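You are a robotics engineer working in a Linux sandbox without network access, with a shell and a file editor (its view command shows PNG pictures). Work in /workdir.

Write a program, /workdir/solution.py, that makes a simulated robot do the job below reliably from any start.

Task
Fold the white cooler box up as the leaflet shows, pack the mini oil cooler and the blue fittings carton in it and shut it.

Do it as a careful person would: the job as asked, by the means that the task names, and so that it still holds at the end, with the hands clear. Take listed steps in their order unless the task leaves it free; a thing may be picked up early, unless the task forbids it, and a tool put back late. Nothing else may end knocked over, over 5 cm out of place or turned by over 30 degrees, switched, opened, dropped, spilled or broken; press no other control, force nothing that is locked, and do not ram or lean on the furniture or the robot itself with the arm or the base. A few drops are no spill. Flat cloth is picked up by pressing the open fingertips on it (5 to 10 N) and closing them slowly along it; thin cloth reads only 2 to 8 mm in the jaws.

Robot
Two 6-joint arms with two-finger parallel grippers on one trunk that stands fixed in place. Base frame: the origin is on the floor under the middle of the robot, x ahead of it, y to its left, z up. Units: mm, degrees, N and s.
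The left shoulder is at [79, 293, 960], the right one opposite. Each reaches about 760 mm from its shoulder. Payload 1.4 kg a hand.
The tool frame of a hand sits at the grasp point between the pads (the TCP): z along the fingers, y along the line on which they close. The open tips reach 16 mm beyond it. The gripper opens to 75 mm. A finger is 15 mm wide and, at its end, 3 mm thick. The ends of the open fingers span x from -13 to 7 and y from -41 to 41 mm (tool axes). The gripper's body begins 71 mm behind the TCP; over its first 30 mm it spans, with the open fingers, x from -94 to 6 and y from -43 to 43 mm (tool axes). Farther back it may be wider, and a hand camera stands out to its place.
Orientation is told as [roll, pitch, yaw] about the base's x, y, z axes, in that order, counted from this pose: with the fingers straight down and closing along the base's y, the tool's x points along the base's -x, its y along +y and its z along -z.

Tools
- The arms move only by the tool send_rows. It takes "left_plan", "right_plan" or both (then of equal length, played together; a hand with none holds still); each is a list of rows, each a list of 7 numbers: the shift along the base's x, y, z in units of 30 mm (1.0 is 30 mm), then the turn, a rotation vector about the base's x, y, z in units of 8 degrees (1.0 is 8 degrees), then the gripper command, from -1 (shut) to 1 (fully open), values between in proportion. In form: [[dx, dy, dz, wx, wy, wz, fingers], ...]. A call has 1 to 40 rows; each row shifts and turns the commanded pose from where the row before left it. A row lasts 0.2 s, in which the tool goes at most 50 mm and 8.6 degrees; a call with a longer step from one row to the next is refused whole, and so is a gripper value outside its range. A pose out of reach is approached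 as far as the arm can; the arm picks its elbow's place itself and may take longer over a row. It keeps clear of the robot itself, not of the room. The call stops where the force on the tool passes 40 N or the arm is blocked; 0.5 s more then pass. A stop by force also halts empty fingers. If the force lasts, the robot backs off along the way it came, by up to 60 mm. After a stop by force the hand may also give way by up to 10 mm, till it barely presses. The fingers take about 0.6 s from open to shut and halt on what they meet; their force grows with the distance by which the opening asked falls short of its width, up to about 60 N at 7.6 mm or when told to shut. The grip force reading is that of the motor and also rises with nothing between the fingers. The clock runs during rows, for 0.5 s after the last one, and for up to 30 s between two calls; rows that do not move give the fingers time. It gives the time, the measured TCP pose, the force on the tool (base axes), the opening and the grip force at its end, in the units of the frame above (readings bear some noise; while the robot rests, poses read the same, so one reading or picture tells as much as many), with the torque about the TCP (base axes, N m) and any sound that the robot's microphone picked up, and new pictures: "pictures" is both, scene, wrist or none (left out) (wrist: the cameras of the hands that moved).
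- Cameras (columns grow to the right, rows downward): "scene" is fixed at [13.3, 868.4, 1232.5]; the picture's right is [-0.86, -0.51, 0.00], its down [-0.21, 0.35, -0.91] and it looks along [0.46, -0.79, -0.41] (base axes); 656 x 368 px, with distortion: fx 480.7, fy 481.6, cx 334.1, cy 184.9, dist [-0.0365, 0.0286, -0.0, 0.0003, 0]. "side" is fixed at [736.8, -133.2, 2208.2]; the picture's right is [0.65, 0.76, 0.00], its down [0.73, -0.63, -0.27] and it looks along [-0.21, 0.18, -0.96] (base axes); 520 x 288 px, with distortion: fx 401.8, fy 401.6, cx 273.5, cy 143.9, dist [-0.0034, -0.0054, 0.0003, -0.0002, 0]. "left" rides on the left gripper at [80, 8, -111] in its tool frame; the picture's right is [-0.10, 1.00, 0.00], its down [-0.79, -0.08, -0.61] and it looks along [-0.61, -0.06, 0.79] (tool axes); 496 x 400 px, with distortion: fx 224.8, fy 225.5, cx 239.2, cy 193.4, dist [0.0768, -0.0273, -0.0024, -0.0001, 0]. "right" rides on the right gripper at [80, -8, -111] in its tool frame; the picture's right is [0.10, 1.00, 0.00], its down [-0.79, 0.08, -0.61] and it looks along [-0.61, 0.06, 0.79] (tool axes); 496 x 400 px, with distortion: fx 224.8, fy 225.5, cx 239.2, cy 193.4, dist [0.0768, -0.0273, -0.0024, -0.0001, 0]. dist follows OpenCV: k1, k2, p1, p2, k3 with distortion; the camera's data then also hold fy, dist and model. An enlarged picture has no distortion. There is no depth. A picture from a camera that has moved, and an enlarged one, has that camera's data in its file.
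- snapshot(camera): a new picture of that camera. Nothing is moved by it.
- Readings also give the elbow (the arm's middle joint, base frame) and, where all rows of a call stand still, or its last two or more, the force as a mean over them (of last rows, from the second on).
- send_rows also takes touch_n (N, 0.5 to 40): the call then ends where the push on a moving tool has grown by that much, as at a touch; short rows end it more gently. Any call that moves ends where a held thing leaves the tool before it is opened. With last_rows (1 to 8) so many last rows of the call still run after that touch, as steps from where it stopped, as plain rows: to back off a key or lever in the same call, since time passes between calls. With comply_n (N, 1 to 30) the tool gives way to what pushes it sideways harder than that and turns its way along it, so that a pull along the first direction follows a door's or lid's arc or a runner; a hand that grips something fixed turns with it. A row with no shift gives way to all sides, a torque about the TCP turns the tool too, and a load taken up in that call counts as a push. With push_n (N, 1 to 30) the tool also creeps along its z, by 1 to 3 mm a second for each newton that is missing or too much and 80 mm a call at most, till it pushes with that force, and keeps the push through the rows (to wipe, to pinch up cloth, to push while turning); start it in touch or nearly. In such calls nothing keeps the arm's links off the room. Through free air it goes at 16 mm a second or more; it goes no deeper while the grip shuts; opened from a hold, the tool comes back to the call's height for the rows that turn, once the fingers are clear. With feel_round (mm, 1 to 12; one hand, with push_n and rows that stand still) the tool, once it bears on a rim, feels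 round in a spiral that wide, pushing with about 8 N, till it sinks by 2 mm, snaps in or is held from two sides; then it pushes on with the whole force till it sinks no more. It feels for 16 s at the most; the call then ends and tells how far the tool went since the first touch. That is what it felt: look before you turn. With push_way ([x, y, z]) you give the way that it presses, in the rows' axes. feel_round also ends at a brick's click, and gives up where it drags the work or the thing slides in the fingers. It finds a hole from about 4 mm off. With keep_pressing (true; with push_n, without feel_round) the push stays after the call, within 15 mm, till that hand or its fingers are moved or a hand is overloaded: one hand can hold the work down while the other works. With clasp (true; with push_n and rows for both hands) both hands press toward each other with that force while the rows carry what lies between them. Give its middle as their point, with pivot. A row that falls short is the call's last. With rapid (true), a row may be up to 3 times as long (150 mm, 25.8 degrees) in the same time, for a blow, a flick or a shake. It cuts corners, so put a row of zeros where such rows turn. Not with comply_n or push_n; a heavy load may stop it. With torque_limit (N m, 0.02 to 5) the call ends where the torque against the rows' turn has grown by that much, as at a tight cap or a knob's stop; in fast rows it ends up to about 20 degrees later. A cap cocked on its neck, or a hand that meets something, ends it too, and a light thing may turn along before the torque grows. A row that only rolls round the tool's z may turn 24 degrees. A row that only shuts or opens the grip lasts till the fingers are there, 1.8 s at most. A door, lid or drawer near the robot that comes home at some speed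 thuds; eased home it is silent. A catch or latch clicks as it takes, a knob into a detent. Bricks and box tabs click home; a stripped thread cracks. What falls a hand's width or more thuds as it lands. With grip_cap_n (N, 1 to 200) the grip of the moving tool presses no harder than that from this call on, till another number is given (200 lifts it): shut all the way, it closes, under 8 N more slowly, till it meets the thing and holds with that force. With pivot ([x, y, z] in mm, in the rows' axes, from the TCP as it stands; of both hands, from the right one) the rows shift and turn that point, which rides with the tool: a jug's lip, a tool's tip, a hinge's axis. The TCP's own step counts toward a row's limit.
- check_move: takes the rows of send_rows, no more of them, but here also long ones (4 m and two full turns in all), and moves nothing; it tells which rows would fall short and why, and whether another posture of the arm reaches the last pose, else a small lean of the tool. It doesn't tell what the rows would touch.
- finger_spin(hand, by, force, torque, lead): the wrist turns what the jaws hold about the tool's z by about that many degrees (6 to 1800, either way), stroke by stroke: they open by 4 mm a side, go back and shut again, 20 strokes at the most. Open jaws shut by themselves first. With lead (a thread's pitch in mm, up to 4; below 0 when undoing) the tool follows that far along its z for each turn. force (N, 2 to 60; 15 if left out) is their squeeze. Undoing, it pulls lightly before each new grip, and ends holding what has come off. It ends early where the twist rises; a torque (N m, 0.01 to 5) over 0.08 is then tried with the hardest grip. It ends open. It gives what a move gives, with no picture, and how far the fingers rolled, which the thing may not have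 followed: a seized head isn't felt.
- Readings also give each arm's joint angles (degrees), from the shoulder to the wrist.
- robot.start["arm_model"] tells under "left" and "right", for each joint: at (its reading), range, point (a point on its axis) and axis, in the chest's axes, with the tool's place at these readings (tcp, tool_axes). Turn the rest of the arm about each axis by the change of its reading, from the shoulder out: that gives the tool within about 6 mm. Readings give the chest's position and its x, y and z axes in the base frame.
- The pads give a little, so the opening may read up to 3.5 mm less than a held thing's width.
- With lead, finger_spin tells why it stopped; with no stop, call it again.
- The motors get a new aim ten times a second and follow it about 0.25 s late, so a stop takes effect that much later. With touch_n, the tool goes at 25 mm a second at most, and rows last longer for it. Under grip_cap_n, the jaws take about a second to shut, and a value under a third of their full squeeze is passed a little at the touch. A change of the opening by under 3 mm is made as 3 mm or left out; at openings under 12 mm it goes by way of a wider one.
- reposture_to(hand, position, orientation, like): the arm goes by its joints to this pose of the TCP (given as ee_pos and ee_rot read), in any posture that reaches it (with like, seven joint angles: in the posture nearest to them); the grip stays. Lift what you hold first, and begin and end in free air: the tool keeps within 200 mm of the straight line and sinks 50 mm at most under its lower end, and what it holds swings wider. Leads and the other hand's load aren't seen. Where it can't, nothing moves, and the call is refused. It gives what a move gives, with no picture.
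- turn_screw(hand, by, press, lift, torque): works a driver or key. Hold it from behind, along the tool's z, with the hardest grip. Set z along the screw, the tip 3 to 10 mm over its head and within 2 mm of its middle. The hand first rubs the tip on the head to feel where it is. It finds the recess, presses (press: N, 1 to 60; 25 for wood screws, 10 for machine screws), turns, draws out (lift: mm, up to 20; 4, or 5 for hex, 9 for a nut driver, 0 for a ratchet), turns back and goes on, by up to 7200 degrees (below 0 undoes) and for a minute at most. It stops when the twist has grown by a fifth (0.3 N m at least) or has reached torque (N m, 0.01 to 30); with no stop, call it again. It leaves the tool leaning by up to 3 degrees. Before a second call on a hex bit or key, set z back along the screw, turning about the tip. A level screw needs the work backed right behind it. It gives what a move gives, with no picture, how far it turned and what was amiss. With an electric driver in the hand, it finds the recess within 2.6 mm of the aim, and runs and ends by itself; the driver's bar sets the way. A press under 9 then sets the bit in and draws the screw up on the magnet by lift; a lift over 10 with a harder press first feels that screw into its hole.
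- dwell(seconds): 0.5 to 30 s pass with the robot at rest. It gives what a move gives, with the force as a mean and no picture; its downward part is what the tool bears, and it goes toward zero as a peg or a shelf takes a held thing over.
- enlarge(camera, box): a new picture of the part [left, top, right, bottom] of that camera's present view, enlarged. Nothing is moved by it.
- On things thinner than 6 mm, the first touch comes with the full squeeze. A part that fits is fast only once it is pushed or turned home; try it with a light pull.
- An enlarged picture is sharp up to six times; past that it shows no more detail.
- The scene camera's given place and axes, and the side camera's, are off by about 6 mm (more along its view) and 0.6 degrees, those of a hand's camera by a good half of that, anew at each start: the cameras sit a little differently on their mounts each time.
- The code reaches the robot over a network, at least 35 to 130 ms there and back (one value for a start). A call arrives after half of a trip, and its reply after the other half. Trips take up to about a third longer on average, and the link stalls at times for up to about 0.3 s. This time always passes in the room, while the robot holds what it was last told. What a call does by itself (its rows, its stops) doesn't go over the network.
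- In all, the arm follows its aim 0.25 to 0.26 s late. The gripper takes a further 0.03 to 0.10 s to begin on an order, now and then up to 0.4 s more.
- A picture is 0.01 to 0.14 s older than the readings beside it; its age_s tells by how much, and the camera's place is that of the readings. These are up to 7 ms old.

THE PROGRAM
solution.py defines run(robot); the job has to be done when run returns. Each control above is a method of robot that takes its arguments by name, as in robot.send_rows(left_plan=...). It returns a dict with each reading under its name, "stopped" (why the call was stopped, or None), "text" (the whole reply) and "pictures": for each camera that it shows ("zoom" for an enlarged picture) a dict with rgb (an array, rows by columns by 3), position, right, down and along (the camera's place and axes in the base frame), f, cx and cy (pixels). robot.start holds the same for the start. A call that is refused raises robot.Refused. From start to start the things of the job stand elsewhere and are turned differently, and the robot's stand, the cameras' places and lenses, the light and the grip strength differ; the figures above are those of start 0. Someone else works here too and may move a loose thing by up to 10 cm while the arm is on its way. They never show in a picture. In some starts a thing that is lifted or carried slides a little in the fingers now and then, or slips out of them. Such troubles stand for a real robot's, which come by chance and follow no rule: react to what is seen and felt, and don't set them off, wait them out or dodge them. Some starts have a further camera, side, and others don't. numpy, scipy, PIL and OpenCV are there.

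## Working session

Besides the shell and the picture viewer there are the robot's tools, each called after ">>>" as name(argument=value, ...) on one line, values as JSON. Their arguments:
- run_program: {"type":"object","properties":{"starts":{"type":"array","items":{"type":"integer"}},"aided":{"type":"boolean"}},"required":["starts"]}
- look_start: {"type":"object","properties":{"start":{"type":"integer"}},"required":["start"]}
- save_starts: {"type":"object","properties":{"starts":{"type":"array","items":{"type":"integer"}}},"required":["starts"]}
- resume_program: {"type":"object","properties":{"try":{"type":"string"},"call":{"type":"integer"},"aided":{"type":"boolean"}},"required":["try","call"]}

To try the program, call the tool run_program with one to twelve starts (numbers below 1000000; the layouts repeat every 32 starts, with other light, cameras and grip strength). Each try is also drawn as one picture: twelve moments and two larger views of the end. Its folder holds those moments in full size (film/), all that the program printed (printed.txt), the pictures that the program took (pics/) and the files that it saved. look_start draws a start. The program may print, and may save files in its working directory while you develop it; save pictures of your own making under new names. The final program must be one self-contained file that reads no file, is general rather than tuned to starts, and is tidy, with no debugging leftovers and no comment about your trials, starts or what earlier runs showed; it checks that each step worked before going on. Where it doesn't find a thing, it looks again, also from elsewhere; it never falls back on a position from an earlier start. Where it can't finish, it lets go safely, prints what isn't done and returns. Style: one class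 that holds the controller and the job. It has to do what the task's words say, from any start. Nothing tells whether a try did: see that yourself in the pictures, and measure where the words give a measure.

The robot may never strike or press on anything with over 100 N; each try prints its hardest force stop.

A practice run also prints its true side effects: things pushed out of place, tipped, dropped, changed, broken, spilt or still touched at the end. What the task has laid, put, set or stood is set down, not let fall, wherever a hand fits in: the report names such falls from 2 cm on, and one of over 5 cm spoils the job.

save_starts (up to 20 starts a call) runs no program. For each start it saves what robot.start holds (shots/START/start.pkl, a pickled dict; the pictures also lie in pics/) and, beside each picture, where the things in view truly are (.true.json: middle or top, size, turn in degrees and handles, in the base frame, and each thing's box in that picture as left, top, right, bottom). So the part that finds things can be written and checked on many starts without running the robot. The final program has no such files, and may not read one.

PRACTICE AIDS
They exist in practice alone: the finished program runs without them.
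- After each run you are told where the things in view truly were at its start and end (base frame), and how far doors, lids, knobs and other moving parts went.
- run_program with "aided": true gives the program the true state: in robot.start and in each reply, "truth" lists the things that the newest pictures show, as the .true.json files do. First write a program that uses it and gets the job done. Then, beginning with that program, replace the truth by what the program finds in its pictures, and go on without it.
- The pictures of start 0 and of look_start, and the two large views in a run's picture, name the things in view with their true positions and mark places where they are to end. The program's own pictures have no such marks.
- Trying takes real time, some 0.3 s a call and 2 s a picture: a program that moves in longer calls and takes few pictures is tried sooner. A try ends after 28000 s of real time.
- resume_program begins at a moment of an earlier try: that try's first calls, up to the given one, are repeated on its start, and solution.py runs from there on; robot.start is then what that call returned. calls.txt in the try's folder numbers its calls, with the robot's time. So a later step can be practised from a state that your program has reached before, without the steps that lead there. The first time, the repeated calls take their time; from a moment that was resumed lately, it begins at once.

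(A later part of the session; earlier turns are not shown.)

```bash
cd /workdir; cat src/a_geo.py
```

```text
"""Folds the flat blank into a box as its leaflet shows, packs the cooler and the carton, and shuts the lid.

Lengths are in mm, angles in degrees and forces in N. A pose is a 4 x 4 matrix. The box's own frame lies
in the middle of its base, with x towards its right side and y towards its lid.
"""
import itertools
from collections import Counter
from functools import lru_cache,partial
from types import SimpleNamespace

import cv2
import numpy as np
from scipy.spatial.transform import Rotation

# ---- Geometry

UP=np.array([0,0,1.])
ZERO=np.zeros(3)
def unit(v):
    v=np.asarray(v,float); return v/np.sqrt(v@v)
def norm(v): return np.linalg.norm(v,axis=-1)
def cross(a,b): return np.array([a[1]*b[2]-a[2]*b[1],a[2]*b[0]-a[0]*b[2],a[0]*b[1]-a[1]*b[0]])
def cos_sin(angle): return np.cos(np.radians(angle)),np.sin(np.radians(angle))
def tan(angle): return np.tan(np.radians(angle))
def ramp(value,low,high): return np.clip((value-low)/(high-low),0,1)
def rot(vector): return cv2.Rodrigues(np.radians(np.asarray(vector,float)))[0]
def rotvec(R): return np.degrees(Rotation.from_matrix(R).as_rotvec())
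def TF(R,p):
    T=np.eye(4); T[:3,:3]=R; T[:3,3]=p; return T
def shift(p): return TF(np.eye(3),p)
def inv(T): return TF(T[:3,:3].T,-T[:3,:3].T@T[:3,3])
def at(T,points): return np.asarray(points,float)@T[:3,:3].T+T[:3,3]
def about(point,vector):
    R=rot(vector); return TF(R,point-R@point)
def twist(x): return TF(rot(x[3:]),x[:3])
def untwist(T): return np.r_[T[:3,3],rotvec(T[:3,:3])]
def apart(A,B):
    """The distance and the angle between two poses."""
    return norm(A[:3,3]-B[:3,3]),norm(rotvec(A[:3,:3]@B[:3,:3].T))
def blend(A,B,t): return TF(rot(rotvec(B[:3,:3]@A[:3,:3].T)*t)@A[:3,:3],A[:3,3]*(1-t)+B[:3,3]*t)
def axes(z,x):
    z=unit(z); x=unit(x-z*(z@x)); return np.array([x,cross(z,x),z]).T
def distances(A,B): return np.sqrt(np.maximum((A*A).sum(1)[:,None]+(B*B).sum(1)-2*A@B.T,0))

# ---- The robot

HANDS=('left','right')
OTHER={'left':'right','right':'left'}
SIDE={'left':1,'right':-1}
SHOULDER={h:np.array([60,SIDE[h]*300,960.]) for h in HANDS}
JOINT_AXIS=np.array([[0,0,1],[0,1,0],[0,1,0],[0,1,0],[0,0,-1],[1,0,0.]])
JOINT_POINT=np.array([[0,0,0],[20,0,0],[20,0,264],[265,0,324],[339,0,324],[339,0,324.]])
JOINT_ZERO=np.array([0,0,90,0,90,0.])
JOINT_SIGN={'left':np.array([-1,1,1,1,-1,-1.]),'right':np.ones(6)}
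JOINT_LOW=np.array([-148,-88,2,-88,2,-118.])
JOINT_HIGH=np.array([173,118,175,88,178,118.])
STIFFNESS=np.array([80,80,80,10,10,10.])  # N m per radian
FRICTION=np.array([.25,.85,.55,.55,.5,.4])  # degrees by which a joint trails its command
LINK_MASS=np.array([0,1.4,1.,.45,.4,.6])
LINK_MIDDLE=np.array([[0,0,0],[20,0,130],[140,0,324],[320,0,340],[370,0,324],[410,0,324.]])
SCREW=np.array([np.block([[np.cross(np.eye(3),a),np.cross(p,a)[:,None]],[np.zeros(4)]]) for a,p in zip(JOINT_AXIS,JOINT_POINT)])
TOOL=TF([[0,0,1],[0,1,0],[-1,0,0]],(505.3,0,280))
DOWN=np.diag([-1.,1,-1])
TIP=np.array([0,0,16.])
# Spheres (x, y, z, radius) round a finger, the hand and the links.
FINGER=np.array([(0,2,5,9),(-10,5,-18,16),(-22,10,-45,23)])
PALM=np.array([(x,y*side,z,27) for x,y,z in((-15,22,-85),(-70,22,-85),(-44,40,-105)) for side in(1,-1)]+[(-44,0,-135,38),(82,0,-113,24),(35,0,-118,14)])
ARM=np.array([(339,0,324,43),(339,0,380,40),(300,0,385,40),(265,0,324,50),(210,0,324,46),(150,0,324,41),(90,0,320,41.)])
ARM_LINK=[4,3,3,3,2,2,2]
def links(hand,q):
    a=np.radians((q-JOINT_ZERO)*JOINT_SIGN[hand])[:,None,None]; L=np.eye(4)+np.sin(a)*SCREW+(1-np.cos(a))*(SCREW@SCREW); L[0,:3,3]+=SHOULDER[hand]
    for j in range(1,6): L[j]=L[j-1]@L[j]
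    return L
def on_links(L,points): return np.einsum('jab,jb->ja',L[:,:3,:3],points)+L[:,:3,3]
def joint_axes(hand,L): return np.einsum('jab,jb->aj',L[:,:3,:3],JOINT_AXIS)*JOINT_SIGN[hand]
def fk(hand,q): return links(hand,q)[5]@TOOL
def ik(hand,T):
    """The joint angles for a tool pose, or None if it is too far away."""
    R=T[:3,:3]; wrist=T[:3,3]-166.3*R[:,2]-44*R[:,0]-SHOULDER[hand]; swing=np.arctan2(wrist[1],wrist[0])
    M=rot(-UP*np.degrees(swing))@R@TOOL[:3,:3].T; yaw=np.arcsin(np.clip(-M[1,0],-1,1)); pitch=(np.arctan2(-M[2,0],M[0,0])+np.pi/2)%(2*np.pi)-np.pi/2
    M=(rot([0,np.degrees(pitch),0])@rot(-UP*np.degrees(yaw))).T@M
    out,up=np.hypot(*wrist[:2])-20-74*np.cos(pitch),wrist[2]+74*np.sin(pitch); upper,fore=264,np.hypot(245,60)
    cosine=(out**2+up**2-upper**2-fore**2)/(2*upper*fore)
    if abs(cosine)>1: return None
    bend=np.arccos(cosine); shoulder=np.arctan2(out,up)-np.arctan2(fore*np.sin(bend),upper+fore*cosine); elbow=bend-np.arctan2(245,60)
    return np.degrees([swing,shoulder,elbow,pitch-shoulder-elbow,yaw,np.arctan2(M[2,1],M[1,1])])*JOINT_SIGN[hand]+JOINT_ZERO
def weight_torques(hand,q):
    L=links(hand,q); a=joint_axes(hand,L); outer=lambda v:np.cumsum(v[::-1],0)[::-1]
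    lever=outer(on_links(L,LINK_MIDDLE)*LINK_MASS[:,None])-on_links(L,JOINT_POINT)*outer(LINK_MASS)[:,None]
    return -9.81e-3*(lever[:,1]*a[0]-lever[:,0]*a[1])
def jacobian(hand,q,point):
    L=links(hand,q); a=joint_axes(hand,L)
    return np.vstack([cross(a,(at(L[5]@TOOL,point)-on_links(L,JOINT_POINT)).T)/1000,a])
def strain(hand,q,point,force,moment=ZERO):
    """How far the soft joints' command has to lie beyond them to exert a force."""
    return np.degrees(jacobian(hand,q,point).T@np.r_[force,moment]/STIFFNESS)
def slack(q): return min((q-JOINT_LOW).min(),(JOINT_HIGH-q).min(),q[2]-18)
def spheres(hand,q,width):
    L=links(hand,q); finger=FINGER+(0,width/2,0,0); S=np.vstack([finger,finger*(1,-1,1,1),PALM]); S[:,:3]=at(L[5]@TOOL,S[:,:3])
    return np.vstack([S,np.c_[on_links(L[ARM_LINK],ARM[:,:3]),ARM[:,3]]])
def gap(A,B): return (distances(A[:,:3],B[:,:3])-A[:,None,3]-B[:,3]).min()
def off_platform(S): return (np.hypot(np.maximum(S[:,0]-160,0),np.maximum(S[:,2]-845,0))-S[:,3]).min()
@lru_cache
def skin(width):
    """Points on the hand's outline, in the tool frame."""
    finger=np.vstack([np.linspace(a,b,7) for a,b in(((6.5,3,16),(6.5,21,-50)),((-5,3,16),(-75,10,-55)),((0,3,16),(-35,18,-55)))])+(0,width/2,0)
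    body=[(x,y,z) for x in(6,-27,-60,-94) for y,z in((15,-71),(45,-71),(67,-95))]
    half=np.vstack([finger,body,[(104,8,-115),(82,20,-95),(-44,50,-160),(6,0,-160),(-94,0,-160)]]); return np.vstack([half,half*(1,-1,1)])
def clearance(T,width,points):
    """About how far the nearest of these points is from the hand."""
    x,y,z=at(inv(T),points).T; y=abs(y); depth=16-z; thick=3+.16*depth+.2*np.clip(depth-25,0,40)
    finger=np.max([-depth,depth-87,x-6.5,(-5-depth-x)*.7,width/2-y,y-width/2-thick],0); body=np.max([z+71,-200-z,x-6.5,-94-x,y-np.clip(-26-z,45,67)],0)
    camera=np.sqrt((x-np.clip(x,0,82))**2+y**2+(z+113)**2)-np.where(x>55,24,12)
    return min(finger.min(),body.min(),camera.min())
def tool_pose(reading,hand): return TF(Rotation.from_euler('xyz',reading[hand+'_ee_rot'],degrees=True).as_matrix()@DOWN,reading[hand+'_ee_pos'])
def pose(point,R,contact=TIP):
    """The tool pose with these axes that has its contact point at a given place."""
    return TF(R,np.asarray(point,float)-R@contact)
def corner(R,way):
    """The point of the shut fingertips that lies foremost along a direction."""
    corners=np.array([(x,y,15.5) for x in(5.5,-4) for y in(2.5,-2.5)]); lead=corners@R.T@way; weight=np.exp((lead-lead.max())/.7)
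    return weight@corners/weight.sum()
def leaning(hand,point,lean,roll=0,swing=0):
    """Tool axes for work at a point, with the fingers leaning away from the shoulder."""
    out=rot(UP*swing)@unit((point-SHOULDER[hand])*(1,1,0)); cos,sin=cos_sin(lean)
    return axes(out*sin-UP*cos,-out)@rot(UP*roll)
def raised(hand,T,height):
    """A pose above another, leaning as much more as the arm needs to get there."""
    tip=at(T,TIP)+UP*height; axis=unit(cross(tip-SHOULDER[hand],UP))
    for lean in range(0,60,3):
        goal=pose(tip,rot(axis*lean)@T[:3,:3]); q=ik(hand,goal)
        if q is not None and q[2]>34 and q[3]>-84: return goal
    return shift(UP*height)@T
PARK={h:pose((370,SIDE[h]*320,900),DOWN) for h in HANDS}
LOOKOUTS=[{h:pose((x,SIDE[h]*y,z),axes((tan(ahead),-SIDE[h]*tan(inward),-1),(-1,0,0))@rot(UP*SIDE[h]*roll)) for h in HANDS}
          for x,y,z,ahead,inward,roll in((315,170,980,0,4,0),(400,200,1030,15,6,-12),(420,270,960,8,10,35),(470,130,950,14,0,-30))]
class Key:
    """A wanted tool pose with an opening, and the force and moment that its contact point is to exert."""
    def __init__(s,T,force=ZERO,width=0,contact=TIP,rows=1,moment=ZERO,shut=False):
        s.T,s.width,s.rows,s.shut=T,width,rows,shut; s.force,s.contact,s.moment=np.array([force,contact,moment],float)
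    def but(s,**changes): return Key(**{**vars(s),'rows':1,**changes})
    def slack(s,**changes): return s.but(force=ZERO,moment=ZERO,**changes)
    def towards(s,goal,t):
        mixed={n:getattr(s,n)*(1-t)+getattr(goal,n)*t for n in('force','width','contact','moment')}
        return Key(blend(s.T,goal.T,t),shut=goal.shut,**mixed)
class Trouble(Exception):
    """A step did not go as planned."""

# ---- The blank and the goods

TABLE=740.
# Panel: (parent, a point on the crease, the way out across it). RS is the right side, RF and RB its front and
# back ears, RW the lid's right wing (L: left), FW the front wall, WT the wall top, IW the inner wall, BW the
# back wall and TK the tuck flap.
HINGE={'RS':(None,(91.5,0),(1,0)),'LS':(None,(-91.5,0),(-1,0)),
 'RF':('RS',(115,-68.2),(0,-1)),'RB':('RS',(115,68.2),(0,1)),'LF':('LS',(-115,-68.2),(0,-1)),'LB':('LS',(-115,68.2),(0,1)),
 'FW':(None,(0,-71.6),(0,-1)),'WT':('FW',(0,-116.7),(0,-1)),'IW':('WT',(0,-123.5),(0,-1)),
 'BW':(None,(0,71.5),(0,1)),'LID':('BW',(0,116.5),(0,1)),'RW':('LID',(87.1,195),(1,0)),'LW':('LID',(-87.1,195),(-1,0)),'TK':('LID',(0,249.7),(0,1))}
PANELS=[None,*HINGE]
def mirror(outline): return [(-x,y) for x,y in outline[::-1]]
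def whole(half): return half+mirror(half)
SHAPE={None:whole([(91.5,-71.6),(91.5,71.5)]),'RS':[(91.5,-68.2),(136.5,-68.2),(136.5,68.2),(91.5,68.2)],
 'RF':[(95,-127),(124.4,-127),(134.4,-107),(134.4,-68.2),(95,-68.2)],'RB':[(95,68.2),(134.4,68.2),(134.4,101),(124.3,120.4),(95,120.4)],
 'FW':whole([(92.9,-116.7),(92.9,-71.6)]),'WT':whole([(88.4,-123.5),(88.4,-116.7)]),'IW':whole([(85.4,-166.6),(88.3,-123.5)]),
 'BW':whole([(92.9,71.5),(92.9,116.5)]),'LID':whole([(87.1,116.5),(87.1,249.7)]),'TK':whole([(81.5,249.7),(70,286)]),
 'RW':[(87.1,123.3),(94.4,124.7),(100.2,128.3),(109,137.3),(116.3,148.7),(123.8,163.5),(123.8,228.2),(87.1,243)]}
SHAPE.update({'L'+part:mirror(SHAPE['R'+part]) for part in'SFBW'})
TAB=[(35.3,-169.6),(65.5,-169.6),(68,-166.6),(33,-166.6)]
SLOT=[(31.7,-68),(69,-68),(69,-62.7),(31.7,-62.7)]
# Convex pieces as (panel, outline, whether its faces are white).
PIECES=[(n,SHAPE[n],True) for n in PANELS]+[('IW',TAB,True),('IW',mirror(TAB),True),(None,SLOT,False),(None,mirror(SLOT),False)]
MIDDLE=shift((0,55,0))
COOLER,CARTON='mini oil cooler','blue fittings carton'
SIZE={COOLER:(140,48,26),CARTON:(80,34,26)}
BERTH={COOLER:shift((0,24,1.5)),CARTON:shift((-25,-31,1.5))}
def lying(x,y,yaw,z=TABLE+1.5): return TF(rot(UP*yaw),(x,y,z))
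def planar(T): return np.array([T[0,3],T[1,3],np.degrees(np.arctan2(T[1,0],T[0,0]))])
def chain(name): return [] if name is None else chain(HINGE[name][0])+[name]
def crease(name):
    """A point on a crease, the way out across it and its axis, in the flat blank."""
    _,point,out=HINGE[name]; out=np.r_[out,0.]; return np.r_[point,0.],out,cross(out,UP)
def panel(name,folds):
    """Where a panel of the flat blank goes when the creases are bent by these angles."""
    if name is None: return np.eye(4)
    point,_,axis=crease(name); return panel(HINGE[name][0],folds)@about(point,axis*folds.get(name,0))
def borders(outline):
    """Start, end and outward normal of each of an outline's edges."""
    corners=np.pad(np.array(outline,float),((0,0),(0,1)))
    return [(a,b,unit(cross(b-a,UP))) for a,b in zip(corners,np.roll(corners,-1,0))]
def rim(outline,step): return np.vstack([np.linspace(a,b,int(norm(b-a)/step)+1,endpoint=False) for a,b,_ in borders(outline)])
def rectangle(length,width): return whole([(length/2,-width/2),(length/2,width/2)])
RIM={n:rim(SHAPE[n],9) for n in PANELS}
def cloud(folds,names=PANELS): return np.vstack([at(panel(n,folds),RIM[n]) for n in names])
def is_crease(name,a,b):
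    joined=[crease(n) for n in HINGE if name in(n,HINGE[n][0])]
    return any(abs((a-point)@out)+abs((b-point)@out)<.5 for point,out,_ in joined)
def slabs():
    """The planes that bound each piece, and whether they show white."""
    planes=np.tile([0,0,1.,-99],(len(PIECES),10,1)); white=np.zeros(planes.shape[:2],bool)
    for i,(name,outline,card) in enumerate(PIECES):
        half=1.5 if card else 1.6; faces=[((0,0,1,-half),card),((0,0,-1,-half),card)]
        faces+=[((*out,-out@a),card and is_crease(name,a,b)) for a,b,out in borders(outline)]
        planes[i,:len(faces)],white[i,:len(faces)]=zip(*faces)
    return planes,white
def cut_edges():
    """Points along the cut edges: their places, outward normals and panels."""
    found=[]
    for name,outline,_ in PIECES:
        for a,b,out in borders(outline):
            count=int((norm(b-a)-1)/5)
            if not is_crease(name,a,b): found+=[(a+(b-a)*(i+.5)/count+UP*z,out,PANELS.index(name)) for i in range(count) for z in(1.5,-1.5)]
    return map(np.array,zip(*found))
PLANES,PLANE_WHITE=slabs()
EDGE,EDGE_OUT,EDGE_PANEL=cut_edges()
PIECE_PANEL=[PANELS.index(name) for name,_,_ in PIECES]
MOVES=np.array([[hinge in chain(name) for hinge in HINGE] for name in PANELS])
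def cast(frames,eye,rays):
    """How far rays go before they meet the box, and whether they meet white card there."""
    local=np.linalg.inv(frames)[PIECE_PANEL]; planes=(PLANES@local).astype('f4')
    height=planes@np.r_[eye,1].astype('f4'); slope=planes[...,:3]@rays.T.astype('f4'); reach=-height[...,None]/np.where(slope==0,1e-9,slope)
    enter=np.where(slope<0,reach,0); near=enter.max(1); near[near>np.where(slope<0,np.inf,reach).min(1)]=np.inf
    piece,ray=near.argmin(0),np.arange(len(rays)); depth=near[piece,ray]
    return depth,PLANE_WHITE[piece,enter[piece,:,ray].argmax(1)]&np.isfinite(depth)

# ---- Pictures

def camera_pose(camera): return TF(np.c_[camera['right'],camera['down'],camera['along']],camera['position'])
def project(camera,points):
    z=np.maximum(points[...,2],1); x,y=points[...,0]/z,points[...,1]/z
    if 'dist' in camera:
        k1,k2,p1,p2,k3=map(float,camera['dist']); r2=np.minimum(x*x+y*y,2.6); scale=1+r2*(k1+r2*(k2+r2*k3))
        x,y=x*scale+2*p1*x*y+p2*(r2+2*x*x),y*scale+p1*(r2+2*y*y)+2*p2*x*y
    return np.stack([camera['cx']+camera['f']*x,camera['cy']+camera.get('fy',camera['f'])*y],-1)
def gradient(camera,points):
    """How the pixels of points in the camera's frame move with them."""
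    return np.stack([project(camera,points+step)-project(camera,points-step) for step in np.eye(3)*.5],-1)
def sample(image,pixels):
    flat=pixels.reshape(-1,2).astype('f4'); padded=np.pad(flat,((0,1024-len(flat)%1024),(0,0))).reshape(-1,1024,2)
    return cv2.remap(image,padded,None,cv2.INTER_LINEAR).ravel()[:len(flat)].reshape(pixels.shape[:-1])
def fill(image,pixels,value=1): cv2.fillConvexPoly(image,cv2.convexHull(np.clip(pixels,-9999,9999).round().astype('i4')),value)
def grown(mask,radius): return cv2.dilate(mask.astype('u1'),cv2.getStructuringElement(cv2.MORPH_ELLIPSE,(2*radius+1,)*2))>0
def hand_mask(camera,tool,width):
    """The pixels that a hand covers in its own camera, given the tool's pose in that camera."""
    mask=np.zeros(camera['rgb'].shape[:2],'u1'); knuckle=[(6.5,0,-10),(6.5,7,-10),(-30,0,-10),(-30,5,-10)]
    for side,part in itertools.product((1,-1),([(6.5,0,16),(-5,0,16),(6.5,3,16),(-5,3,16)],[(6.5,0,-62),(6.5,23,-62),(6.5,23,-48),(-94,0,-62),(-94,10,-62)])):
        fill(mask,project(camera,at(tool,(np.array(knuckle+part)+(0,width/2,0))*(1,side,1))))
    fill(mask,project(camera,at(tool,list(itertools.product((6,-94),(-60,60),(-60,-100))))))
    return mask
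def colours(rgb,card):
    """How much each pixel looks like card, wood and so on, given the colour that card has in this camera."""
    rgb=cv2.GaussianBlur((rgb/card).astype('f4'),(0,0),.7)
    r,g,b=np.moveaxis(rgb+.03,2,0); warm,red=np.log(r/b),np.log(r/g); least=rgb.min(2); white=np.maximum(least-.8*(rgb.max(2)-least),0)
    return {'white':white,'card':ramp(white,.22,.42),'wood':ramp(warm,.25,.4)*ramp(red,.08,.16)*ramp(red,.8,.6)*ramp(red/np.maximum(warm,.1),.25,.33),
            'blue':ramp(-warm,.45,.85),'red':ramp(red,.65,1.),'dark':ramp(rgb.max(2),.36,.18)*ramp(abs(warm),.6,.35),'grey':ramp(abs(warm),.42,.22)}
def find_edges(image,pixels,normals,reach):
    """The best step from light to dark along each normal: its offset, and its contrast from 0 to 1."""
    steps=np.arange(-reach-2.5,reach+2.51,.5); values=sample(image,pixels[:,None]+normals[:,None]*steps[:,None])
    contrast=(values[:,:-8]-values[:,8:])/np.maximum(values[:,:-8],.25); fall=values[:,2:-6]-values[:,6:-2]; steps=steps[4:-4]
    peak=(fall[:,1:-1]>=fall[:,:-2])&(fall[:,1:-1]>fall[:,2:]); merit=peak*np.minimum(contrast[:,1:-1],.6)*np.exp(-(steps[1:-1]/(reach+1))**2)
    i,k=np.arange(len(pixels)),merit.argmax(1)+1; a,b,c=fall[i,k-1],fall[i,k],fall[i,k+1]
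    return steps[k]+.5*np.clip(.5*(a-c)/np.minimum(a-2*b+c,-1e-6),-1,1),contrast[i,k]*peak[i,k-1]
```

```bash
cd /workdir; cat src/b_const.py src/c_head.py src/e_move.py
```

```text
# ---- What is estimated from the pictures

# Each arm has joint offsets, sag under its own weight, a tilt of its shoulder and an error in its camera's mount.
# SHAKE is the part of a camera's error that changes from picture to picture.
CAMERA={'left':slice(0,24),'right':slice(24,48),'scene':slice(48,54)}
SHAKE,BOX,FOLDS=slice(54,60),slice(60,63),slice(63,77)
FOLD={name:FOLDS.start+i for i,name in enumerate(HINGE)}
ARM_DOUBT=[1,1.5,1.5,2.5,1.5,1.5]+[.01,.15,.25,.5,.8,.01]+[3,3,3,.5,.5,.3]+[3,3,3,.3,.3,.3]
DOUBT=np.r_[ARM_DOUBT,ARM_DOUBT,[5]*3,[.5]*3,[.3]*3,[.08]*3,[300,300,180],[.2]*len(HINGE)]
BALL=np.array([unit(v) for v in itertools.product((-1,0,1),repeat=3) if any(v)])
def reckon(hand,q,error):
    """Where a tool truly is when its joints read q."""
    return shoulder_tilt(hand,error)@fk(hand,q+error[:6]+error[6:12]*weight_torques(hand,q))
def shoulder_tilt(hand,error): return shift(SHOULDER[hand])@twist(error[12:18])@shift(-SHOULDER[hand])
def around(centre,radius,step):
    """A grid of places round a pose."""
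    offsets=np.arange(-radius,radius+.1,step); return centre[:3,3]+[(x,y,0) for x in offsets for y in offsets]
def hunt(view,probes,rate,places,guess,turn,step):
    """Tries a thing's probe points at these places, turned both ways from a guess; gives the best rating and pose."""
    best=(-np.inf,guess); seen=at(inv(view.eye),places).astype('f4')[:,None]; count=int(np.ceil(np.radians(turn)*norm(probes[:,:2]).max()/step))
    for angle in np.linspace(-turn,turn,2*count+1):
        R=guess[:3,:3]@rot(UP*angle); rating=rate(view,project(view.camera,seen+(probes@R.T@view.eye[:3,:3]).astype('f4')))
        if rating.max()>best[0]: best=(rating.max(),TF(R,places[rating.argmax()]))
    return best
def vote(view,colour,pixels):
    """From -0.5 to 0.5 by how much the pixels have that colour; 0 where they are hidden."""
    return sample(view.votes[colour],pixels)
def on_top(xs,ys,z=26): return [(x,y,z) for x in xs for y in ys]
def rate_cooler(view,pixels):
    """Dark fins in a grey frame, between red caps."""
    fins,frame,caps=np.split(pixels,[15,33],1); mean=lambda colour,part:vote(view,colour,part).mean(1)
    return mean('dark',fins)-mean('dark',frame)+.4*mean('grey',frame)+.2*mean('red',caps)-.1
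def rate_carton(view,pixels):
    """Blue inside its outline and none beside it."""
    inside,high,low=np.split(vote(view,'blue',pixels),3,1); return inside.mean(1)-np.minimum(high,low).mean(1)
def ring(length,width,z): return on_top((-27,-9,9,27),(-width,width),z)+on_top((-length,length),(-9,0,9),z)
LOOKS={COOLER:('dark',rate_cooler,np.array(on_top((-41,-20,0,20,41),(-13.5,0,13.5))+on_top((-25,25),(-21,-6.7,6.7,21))+on_top((-48,48),(-13.5,-4,0,4,13.5))+on_top((-66,66),(0,),17))),
       CARTON:('blue',rate_carton,np.array(ring(38,15,26)+ring(42,19,26)+ring(42,19,0)))}
CELL=5
CHART=np.stack(np.meshgrid(np.arange(140,860.,CELL),np.arange(-480,640.,CELL),[TABLE],indexing='ij'),-1)[:,:,0]
def footprint(*parts):
    """The cells of the chart that the hulls of these sets of points cover."""
    mask=np.zeros(CHART.shape[:2],'u1')
    for points in parts: fill(mask,((points-CHART[0,0])/CELL)[:,1::-1])
    return mask>0
def box_footprint(box,folds): return footprint(*(at(box,cloud(folds,[n])) for n in PANELS))
def outline_of(name,T):
    """Points round and along the top of one of the goods."""
    length,width,height=SIZE[name]; return at(T,np.vstack([rim(rectangle(length,w),9) for w in(width,width/3)])+UP*height)
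class Job:
    """The controller and the job."""
    def __init__(s,robot):
        s.robot=robot; s.last=dict(robot.start); s.clicks=0
        s.mounts={h:inv(tool_pose(s.last,h))@camera_pose(robot.start['pictures'][h]) for h in HANDS}
        state=np.zeros(len(DOUBT)); state[BOX]=(450,50,0); s.covariance=np.diag(DOUBT**2); s.believe(state)
        s.card={}; s.goods={}; s.furniture=np.zeros((0,3)); s.tried=Counter()
        s.commanded,s.key,s.bias={},{},{}; s.lag={h:np.zeros(6) for h in HANDS}; s.holder=s.pin=None; s.anchor(*HANDS)
    def call(s,name,**arguments):
        reply=getattr(s.robot,name)(**arguments); s.last.update(reply); s.clicks+=str(reply.get('heard')).count('click')
        return reply
    def width(s,hand): return s.last[hand+'_width']
    def anchor(s,*hands): pass
```

```bash
cd /workdir; cat src/d_see.py
```

```text
    # ---- Seeing: one Kalman filter holds the arms' and cameras' errors, the box's pose and its folds

    def believe(s,state):
        s.state=state; s.box=lying(*state[BOX]); s.folds=dict(zip(HINGE,state[FOLDS]))
    def doubt(s,entries,amount):
        entries=np.arange(len(DOUBT))[entries]; s.covariance[entries,entries]+=np.square(amount)
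    def expect(s,box=None,spread=35,**folds):
        """Notes what a step should have done to the box, leaving the pictures to tell."""
        state=s.state.copy(); s.doubt(BOX,(3,3,1.5)); s.doubt(FOLDS,2.*(state[FOLDS]>5))
        if box is not None: state[BOX]=planar(box); s.doubt(BOX,(25,25,8))
        for name,angle in folds.items(): state[FOLD[name]]=angle; s.doubt(FOLD[name],spread)
        s.believe(state)
    def unsure(s): return [n for n in HINGE if s.covariance[FOLD[n],FOLD[n]]>15**2]
    def true_pose(s,hand): return reckon(hand,s.joints(hand),s.state[CAMERA[hand]])
    def joints(s,hand): return ik(hand,tool_pose(s.last,hand))
    def joints_for(s,hand,T):
        """What the joints have to read for the tool to truly be at T."""
        error=s.state[CAMERA[hand]]; q=ik(hand,inv(shoulder_tilt(hand,error))@T)
        return None if q is None else q-error[:6]-error[6:12]*weight_torques(hand,q-error[:6])
    def mount(s,hand,state): return s.mounts[hand]@twist(state[CAMERA[hand]][18:])
    def eye(s,view,state):
        error=state[CAMERA[view.name]]
        fixed=reckon(view.name,view.q,error)@s.mount(view.name,state) if view.name in HANDS else camera_pose(view.camera)@twist(error)
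        return fixed@twist(state[SHAKE])
    def picture(s,name):
        camera=s.call('snapshot',camera=name)['pictures'][name]; view=SimpleNamespace(name=name,camera=camera); hidden=np.zeros(camera['rgb'].shape[:2],'u1')
        if name in HANDS:
            view.q=ik(name,camera_pose(camera)@inv(s.mounts[name])); hidden=hand_mask(camera,inv(s.mount(name,s.state)),s.width(name))
        view.eye=s.eye(view,s.state)
        for hand in set(HANDS)-{name}:
            arm=spheres(hand,s.joints(hand),s.width(hand))
            for centre,radius in zip(at(inv(view.eye),arm[:,:3]),arm[:,3]):
                if centre[2]>radius: fill(hidden,project(camera,centre+radius*BALL))
        view.seen=~grown(hidden,5); view.seen[[0,-1]]=view.seen[:,[0,-1]]=False; pale=camera['rgb'].min(2)*view.seen
        layers=colours(camera['rgb'],s.card.get(name,camera['rgb'][pale>=np.percentile(pale,97)].mean(0)))
        view.white=layers.pop('white'); view.votes={n:(layer-.5)*view.seen for n,layer in layers.items()}
        return view
    def frames(s,view,state):
        """The panels' poses in a camera's frame."""
        base=inv(s.eye(view,state))@lying(*state[BOX]); folds=dict(zip(HINGE,state[FOLDS]))
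        return np.array([base@panel(n,folds) for n in PANELS])
    def features(s,view,state,panels):
        """The points of cut edges that should show white card on one side only, with normals away from it."""
        frames=s.frames(view,state); own=frames[EDGE_PANEL]; points=on_links(own,EDGE); pixels=project(view.camera,points)
        index=np.flatnonzero(panels[EDGE_PANEL]&(points[:,2]>40)&(sample(view.seen.astype('f4'),pixels)>.9))
        points,pixels=points[index],pixels[index]; slopes=gradient(view.camera,points)
        along=np.einsum('nab,nbc,nc->na',slopes,own[index,:3,:3],np.cross(UP,EDGE_OUT[index])); normals=along[:,::-1]*(1,-1)/(norm(along)[:,None]+1e-9)
        pixel=np.einsum('nab,nb->na',np.linalg.pinv(slopes),normals)
        depth,white=(a.reshape(4,-1) for a in cast(frames,ZERO,np.vstack([points+pixel*n for n in(-2,-.4,.4,2)])))
        way=((np.array([1,1,-1,-1])@white)/2).astype(int)
        keep=(way!=0)&(depth[1:3].min(0)>1-5/norm(points))&(norm(along)*points[:,2]>.3*view.camera['f']); normals=normals*way[:,None]
        return index[keep],points[keep],pixels[keep],normals[keep]
    def sensitivity(s,view,state,panels,points,normals):
        """How far the pixels of points on these panels move along their normals with each entry of the state."""
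        slopes=np.einsum('na,nab->nb',normals,gradient(view.camera,points)); J=np.zeros((len(points),len(DOUBT))); eye=s.eye(view,state); frames=s.frames(view,state)
        turning=lambda pivot,axis:np.radians(np.cross(points-pivot,slopes)@axis)
        J[:,SHAKE]=-np.c_[slopes,turning(ZERO,np.eye(3))]
        if not hasattr(view,'coupling'): view.coupling=np.array([untwist(inv(eye)@s.eye(view,state+step))*100 for step in np.eye(len(DOUBT))[CAMERA[view.name]]/100]).T
        J[:,CAMERA[view.name]]=J[:,SHAKE]@view.coupling
        J[:,BOX]=np.c_[slopes@eye[:2,:3].T,turning(frames[0,:3,3],eye[2,:3])]
        for i,name in enumerate(HINGE):
            point,_,axis=crease(name); J[:,FOLD[name]]=turning(at(frames[i+1],point),frames[i+1,:3,:3]@axis)*MOVES[panels,i]
        return J
    def solve(s,state,J,offsets,scale):
        """The state and covariance that best explain measured offsets, with little heed to stray ones."""
        new=state
        for _ in range(4):
            weighted=J.T/(1+((offsets-J@(new-state))/scale)**2); covariance=np.linalg.solve(np.eye(len(DOUBT))+s.covariance@weighted@J,s.covariance)
            new=s.state+covariance@weighted@(offsets+J@(state-s.state))
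        return new,(covariance+covariance.T)/2
    def accept(s,state,covariance):
        state[SHAKE]=covariance[SHAKE]=covariance[:,SHAKE]=0; s.covariance=covariance; s.doubt(SHAKE,DOUBT[SHAKE]); s.believe(state)
    def align(s,view,state,hidden,reaches):
        """Draws the model's edges onto the picture's; gives the result and the share of edges that were met."""
        panels=np.array([not set(chain(n))&set(hidden) for n in PANELS])
        for reach in reaches:
            index,points,pixels,normals=s.features(view,state,panels)
            if len(index)<20: return state,None,0
            offsets,contrast=find_edges(view.white,pixels,normals,reach); J=s.sensitivity(view,state,EDGE_PANEL[index],points,normals); found=contrast>.3
            state,covariance=s.solve(state,J[found],offsets[found],max(.7,reach/4))
        return state,covariance,np.mean(found&(abs(offsets)<1.5))
    def place_roughly(s,view,radius,turn):
        """A state in which the box lies where its outline best fits the picture."""
        frames=np.array([panel(n,s.folds) for n in PANELS]); inside,outside=(on_links(frames[EDGE_PANEL],EDGE+EDGE_OUT*d) for d in(-8,8))
        eye=at(inv(s.box),view.eye[:3,3]); pairs=np.flatnonzero(np.isinf(cast(frames,eye,outside-eye)[0])); pairs=pairs[::len(pairs)//45+1]
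        rate=lambda view,pixels:vote(view,'card',pixels)@np.repeat([1,-1],len(pairs))
        _,box=hunt(view,np.vstack([inside[pairs],outside[pairs]])-MIDDLE[:3,3],rate,around(s.box@MIDDLE,radius,14),s.box,turn,14)
        corners=np.repeat(rim(rectangle(200,200),999),2,0); wanted=project(view.camera,at(inv(view.eye)@box@inv(MIDDLE),corners)); normals=np.tile(np.eye(2),(4,1))
        state=s.state.copy(); state[BOX]=planar(box@inv(MIDDLE)); state[BOX][2]-=360*round((state[BOX][2]-s.state[BOX][2])/360)
        for _ in range(2):
            points=at(s.frames(view,state)[0],corners); offsets=((wanted-project(view.camera,points))*normals).sum(1)
            state,_=s.solve(state,s.sensitivity(view,state,np.zeros(8,int),points,normals)/4,offsets/4,99)
        return state
    def scan(s,view,state,name,hidden):
        """The angle at which a flap's edges clearly fit the picture best, if there is one."""
        panels=np.array([name in chain(n) and set(chain(n))&set(hidden)=={name} for n in PANELS]); angles=np.arange(-2,126,2.); ratings=[]; state=state.copy()
        for angle in angles:
            state[FOLD[name]]=angle; _,_,pixels,normals=s.features(view,state,panels)
            offsets,contrast=find_edges(view.white,pixels,normals,2) if len(pixels) else(0,0)
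            ratings.append(np.sum(ramp(contrast,.15,.45)*ramp(np.abs(offsets),2.5,1)-.5))
        ratings=np.array(ratings); best=ratings.argmax()
        return angles[best] if ratings[best]>max(1,ratings[abs(angles-angles[best])>13].max())+2 else None
    def fit(s,view,radius=0,turn=0):
        """Updates the estimate from a picture if the box is found in it, searching so far round if need be."""
        hidden=s.unsure(); state,covariance,met=s.align(view,s.state,hidden,(12,7,4,2.5))
        if radius and met<.75: state,covariance,met=s.align(view,s.place_roughly(view,radius,turn),hidden,(12,7,4,2.5,2.5))
        if met<.55: return False
        for name in list(hidden):
            if chain(name)[:-1] and set(chain(name)[:-1])&set(hidden): continue
            angle=s.scan(view,state,name,hidden)
            if angle is not None:
                hidden.remove(name); state[FOLD[name]]=angle; state,covariance,_=s.align(view,state,hidden,(3,2.5))
        if covariance is None: return False
        view.eye=s.eye(view,state); s.accept(state,covariance)
        if view.name not in s.card:
            _,_,pixels,normals=s.features(view,state,np.ones(len(PANELS),bool)); s.card[view.name]=np.array([np.percentile(sample(c,pixels-4*normals),75) for c in cv2.split(view.camera['rgb'])])
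        return True
    def fit_fingers(s,hand):
        """Finds out from the open fingertips' outlines how the hand's camera sits."""
        outline=np.array([(6.5,6.3,-6),(6.5,3,16),(6.5,0,16),(-5,0,16),(-20,0,.5)]); shifts=np.array(list(itertools.product(range(-70,71,2),repeat=2)))
        ends=[(a+(b-a)*t,b-a) for a,b,count in zip(outline,outline[1:],(12,4,8,8)) for t in np.linspace(.15,.85,count)]; J=[]; offsets=[]
        for side in(1,-1):
            tool=inv(s.mount(hand,s.state)); points,along=np.swapaxes(ends,0,1); points=at(tool,(points+(0,s.width(hand)/2,0))*(1,side,1))
            x,y=project(s.robot.start['pictures'][hand],points[13]); camera=s.call('enlarge',camera=hand,box=[x-50,y-28,x+50,y+52])['pictures']['zoom']
            image=cv2.GaussianBlur(camera['rgb'][...,0].astype('f4'),(0,0),1.2); image/=np.percentile(image,80); pixels=project(camera,points); slopes=gradient(camera,points)
            along=np.einsum('nab,nb->na',slopes,along*(1,side,1)@tool[:3,:3].T); normals=side*along[:,::-1]*(1,-1)/norm(along)[:,None]
            outer,inner=(sample(image,pixels-normals*d+shifts[:,None]) for d in(4,-4)); best=shifts[np.clip((outer-inner)/(outer+.1),-.3,.3).sum(1).argmax()]
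            found,contrast=find_edges(image,pixels+best,normals,5); clear=contrast>.2
            if clear.mean()<.7 or clear[12:16].sum()<2: return False
            slopes=np.einsum('na,nab->nb',normals,slopes); rows=np.zeros((len(points),len(DOUBT))); rows[:,CAMERA[hand]][:,18:]=-np.c_[slopes,np.radians(np.cross(points,slopes))]
            J.append(rows[clear]); offsets.append((found+normals@best)[clear])
        J,offsets=np.vstack(J)/3,np.concatenate(offsets)/3; state,_=s.solve(s.state,J,offsets,99); offsets-=J@(state-s.state)
        if np.median(abs(offsets))>1: return False
        s.accept(*s.solve(state,J,offsets,1)); return True
    def spot(s,name,views,radius):
        """Finds one of the goods within a radius of where it was; says whether it did."""
        colour,rate,probes=LOOKS[name]; was=s.goods.get(name,lying(480,0,0,TABLE)); best=(.5,None)
        for view in views:
            places=around(was,radius,4); tops=project(view.camera,at(inv(view.eye),places+UP*26)); places=places[sample(grown(view.votes[colour]>0,3).astype('f4'),tops)>0]
            if len(places):
                _,guess=hunt(view,probes,rate,places,was,90 if radius>30 else 20,4); best=max(best,hunt(view,probes,rate,around(guess,5,1),guess,5,1),key=lambda found:found[0])
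        if best[1] is not None: s.goods[name]=best[1]
        return best[1] is not None
    def chart(s,views):
        """Maps the table's near and right edges and whatever else stands on it."""
        seen=lambda colour:np.array([vote(view,colour,project(view.camera,at(inv(view.eye),CHART))) for view in views])
        free=(seen('wood').max(0)>0)|grown(box_footprint(s.box,s.folds)|footprint(*(outline_of(*thing) for thing in s.goods.items())),3)
        free=grown(~grown(~grown(free,1),4),3); free=~grown(~grown(free,4),4); labels=cv2.connectedComponents(free.astype('u1'))[1]; free=labels==np.bincount(labels[free]).argmax()
        s.edges=np.array([CHART[(free.sum(1)>25).argmax(),0,0],CHART[0,(free.sum(0)>25).argmax(),1]])
        s.blocked=~free&(CHART[...,:2]>s.edges+15).all(2); s.blocked=grown(~grown(~s.blocked,3),3); low=CHART[s.blocked&grown(free,2)][::3]
        leaflet=grown(~grown(~(s.blocked&(seen('card').max(0)>0)),3),3); foot=[CHART[column.argmax(),j] for j,column in enumerate(leaflet.T) if column.any() and j%3==0]
        s.furniture=np.vstack([low+UP*15,low+UP*42,*(np.reshape(foot,(-1,3))+(.45*z,0,z) for z in range(60,200,25))])
```

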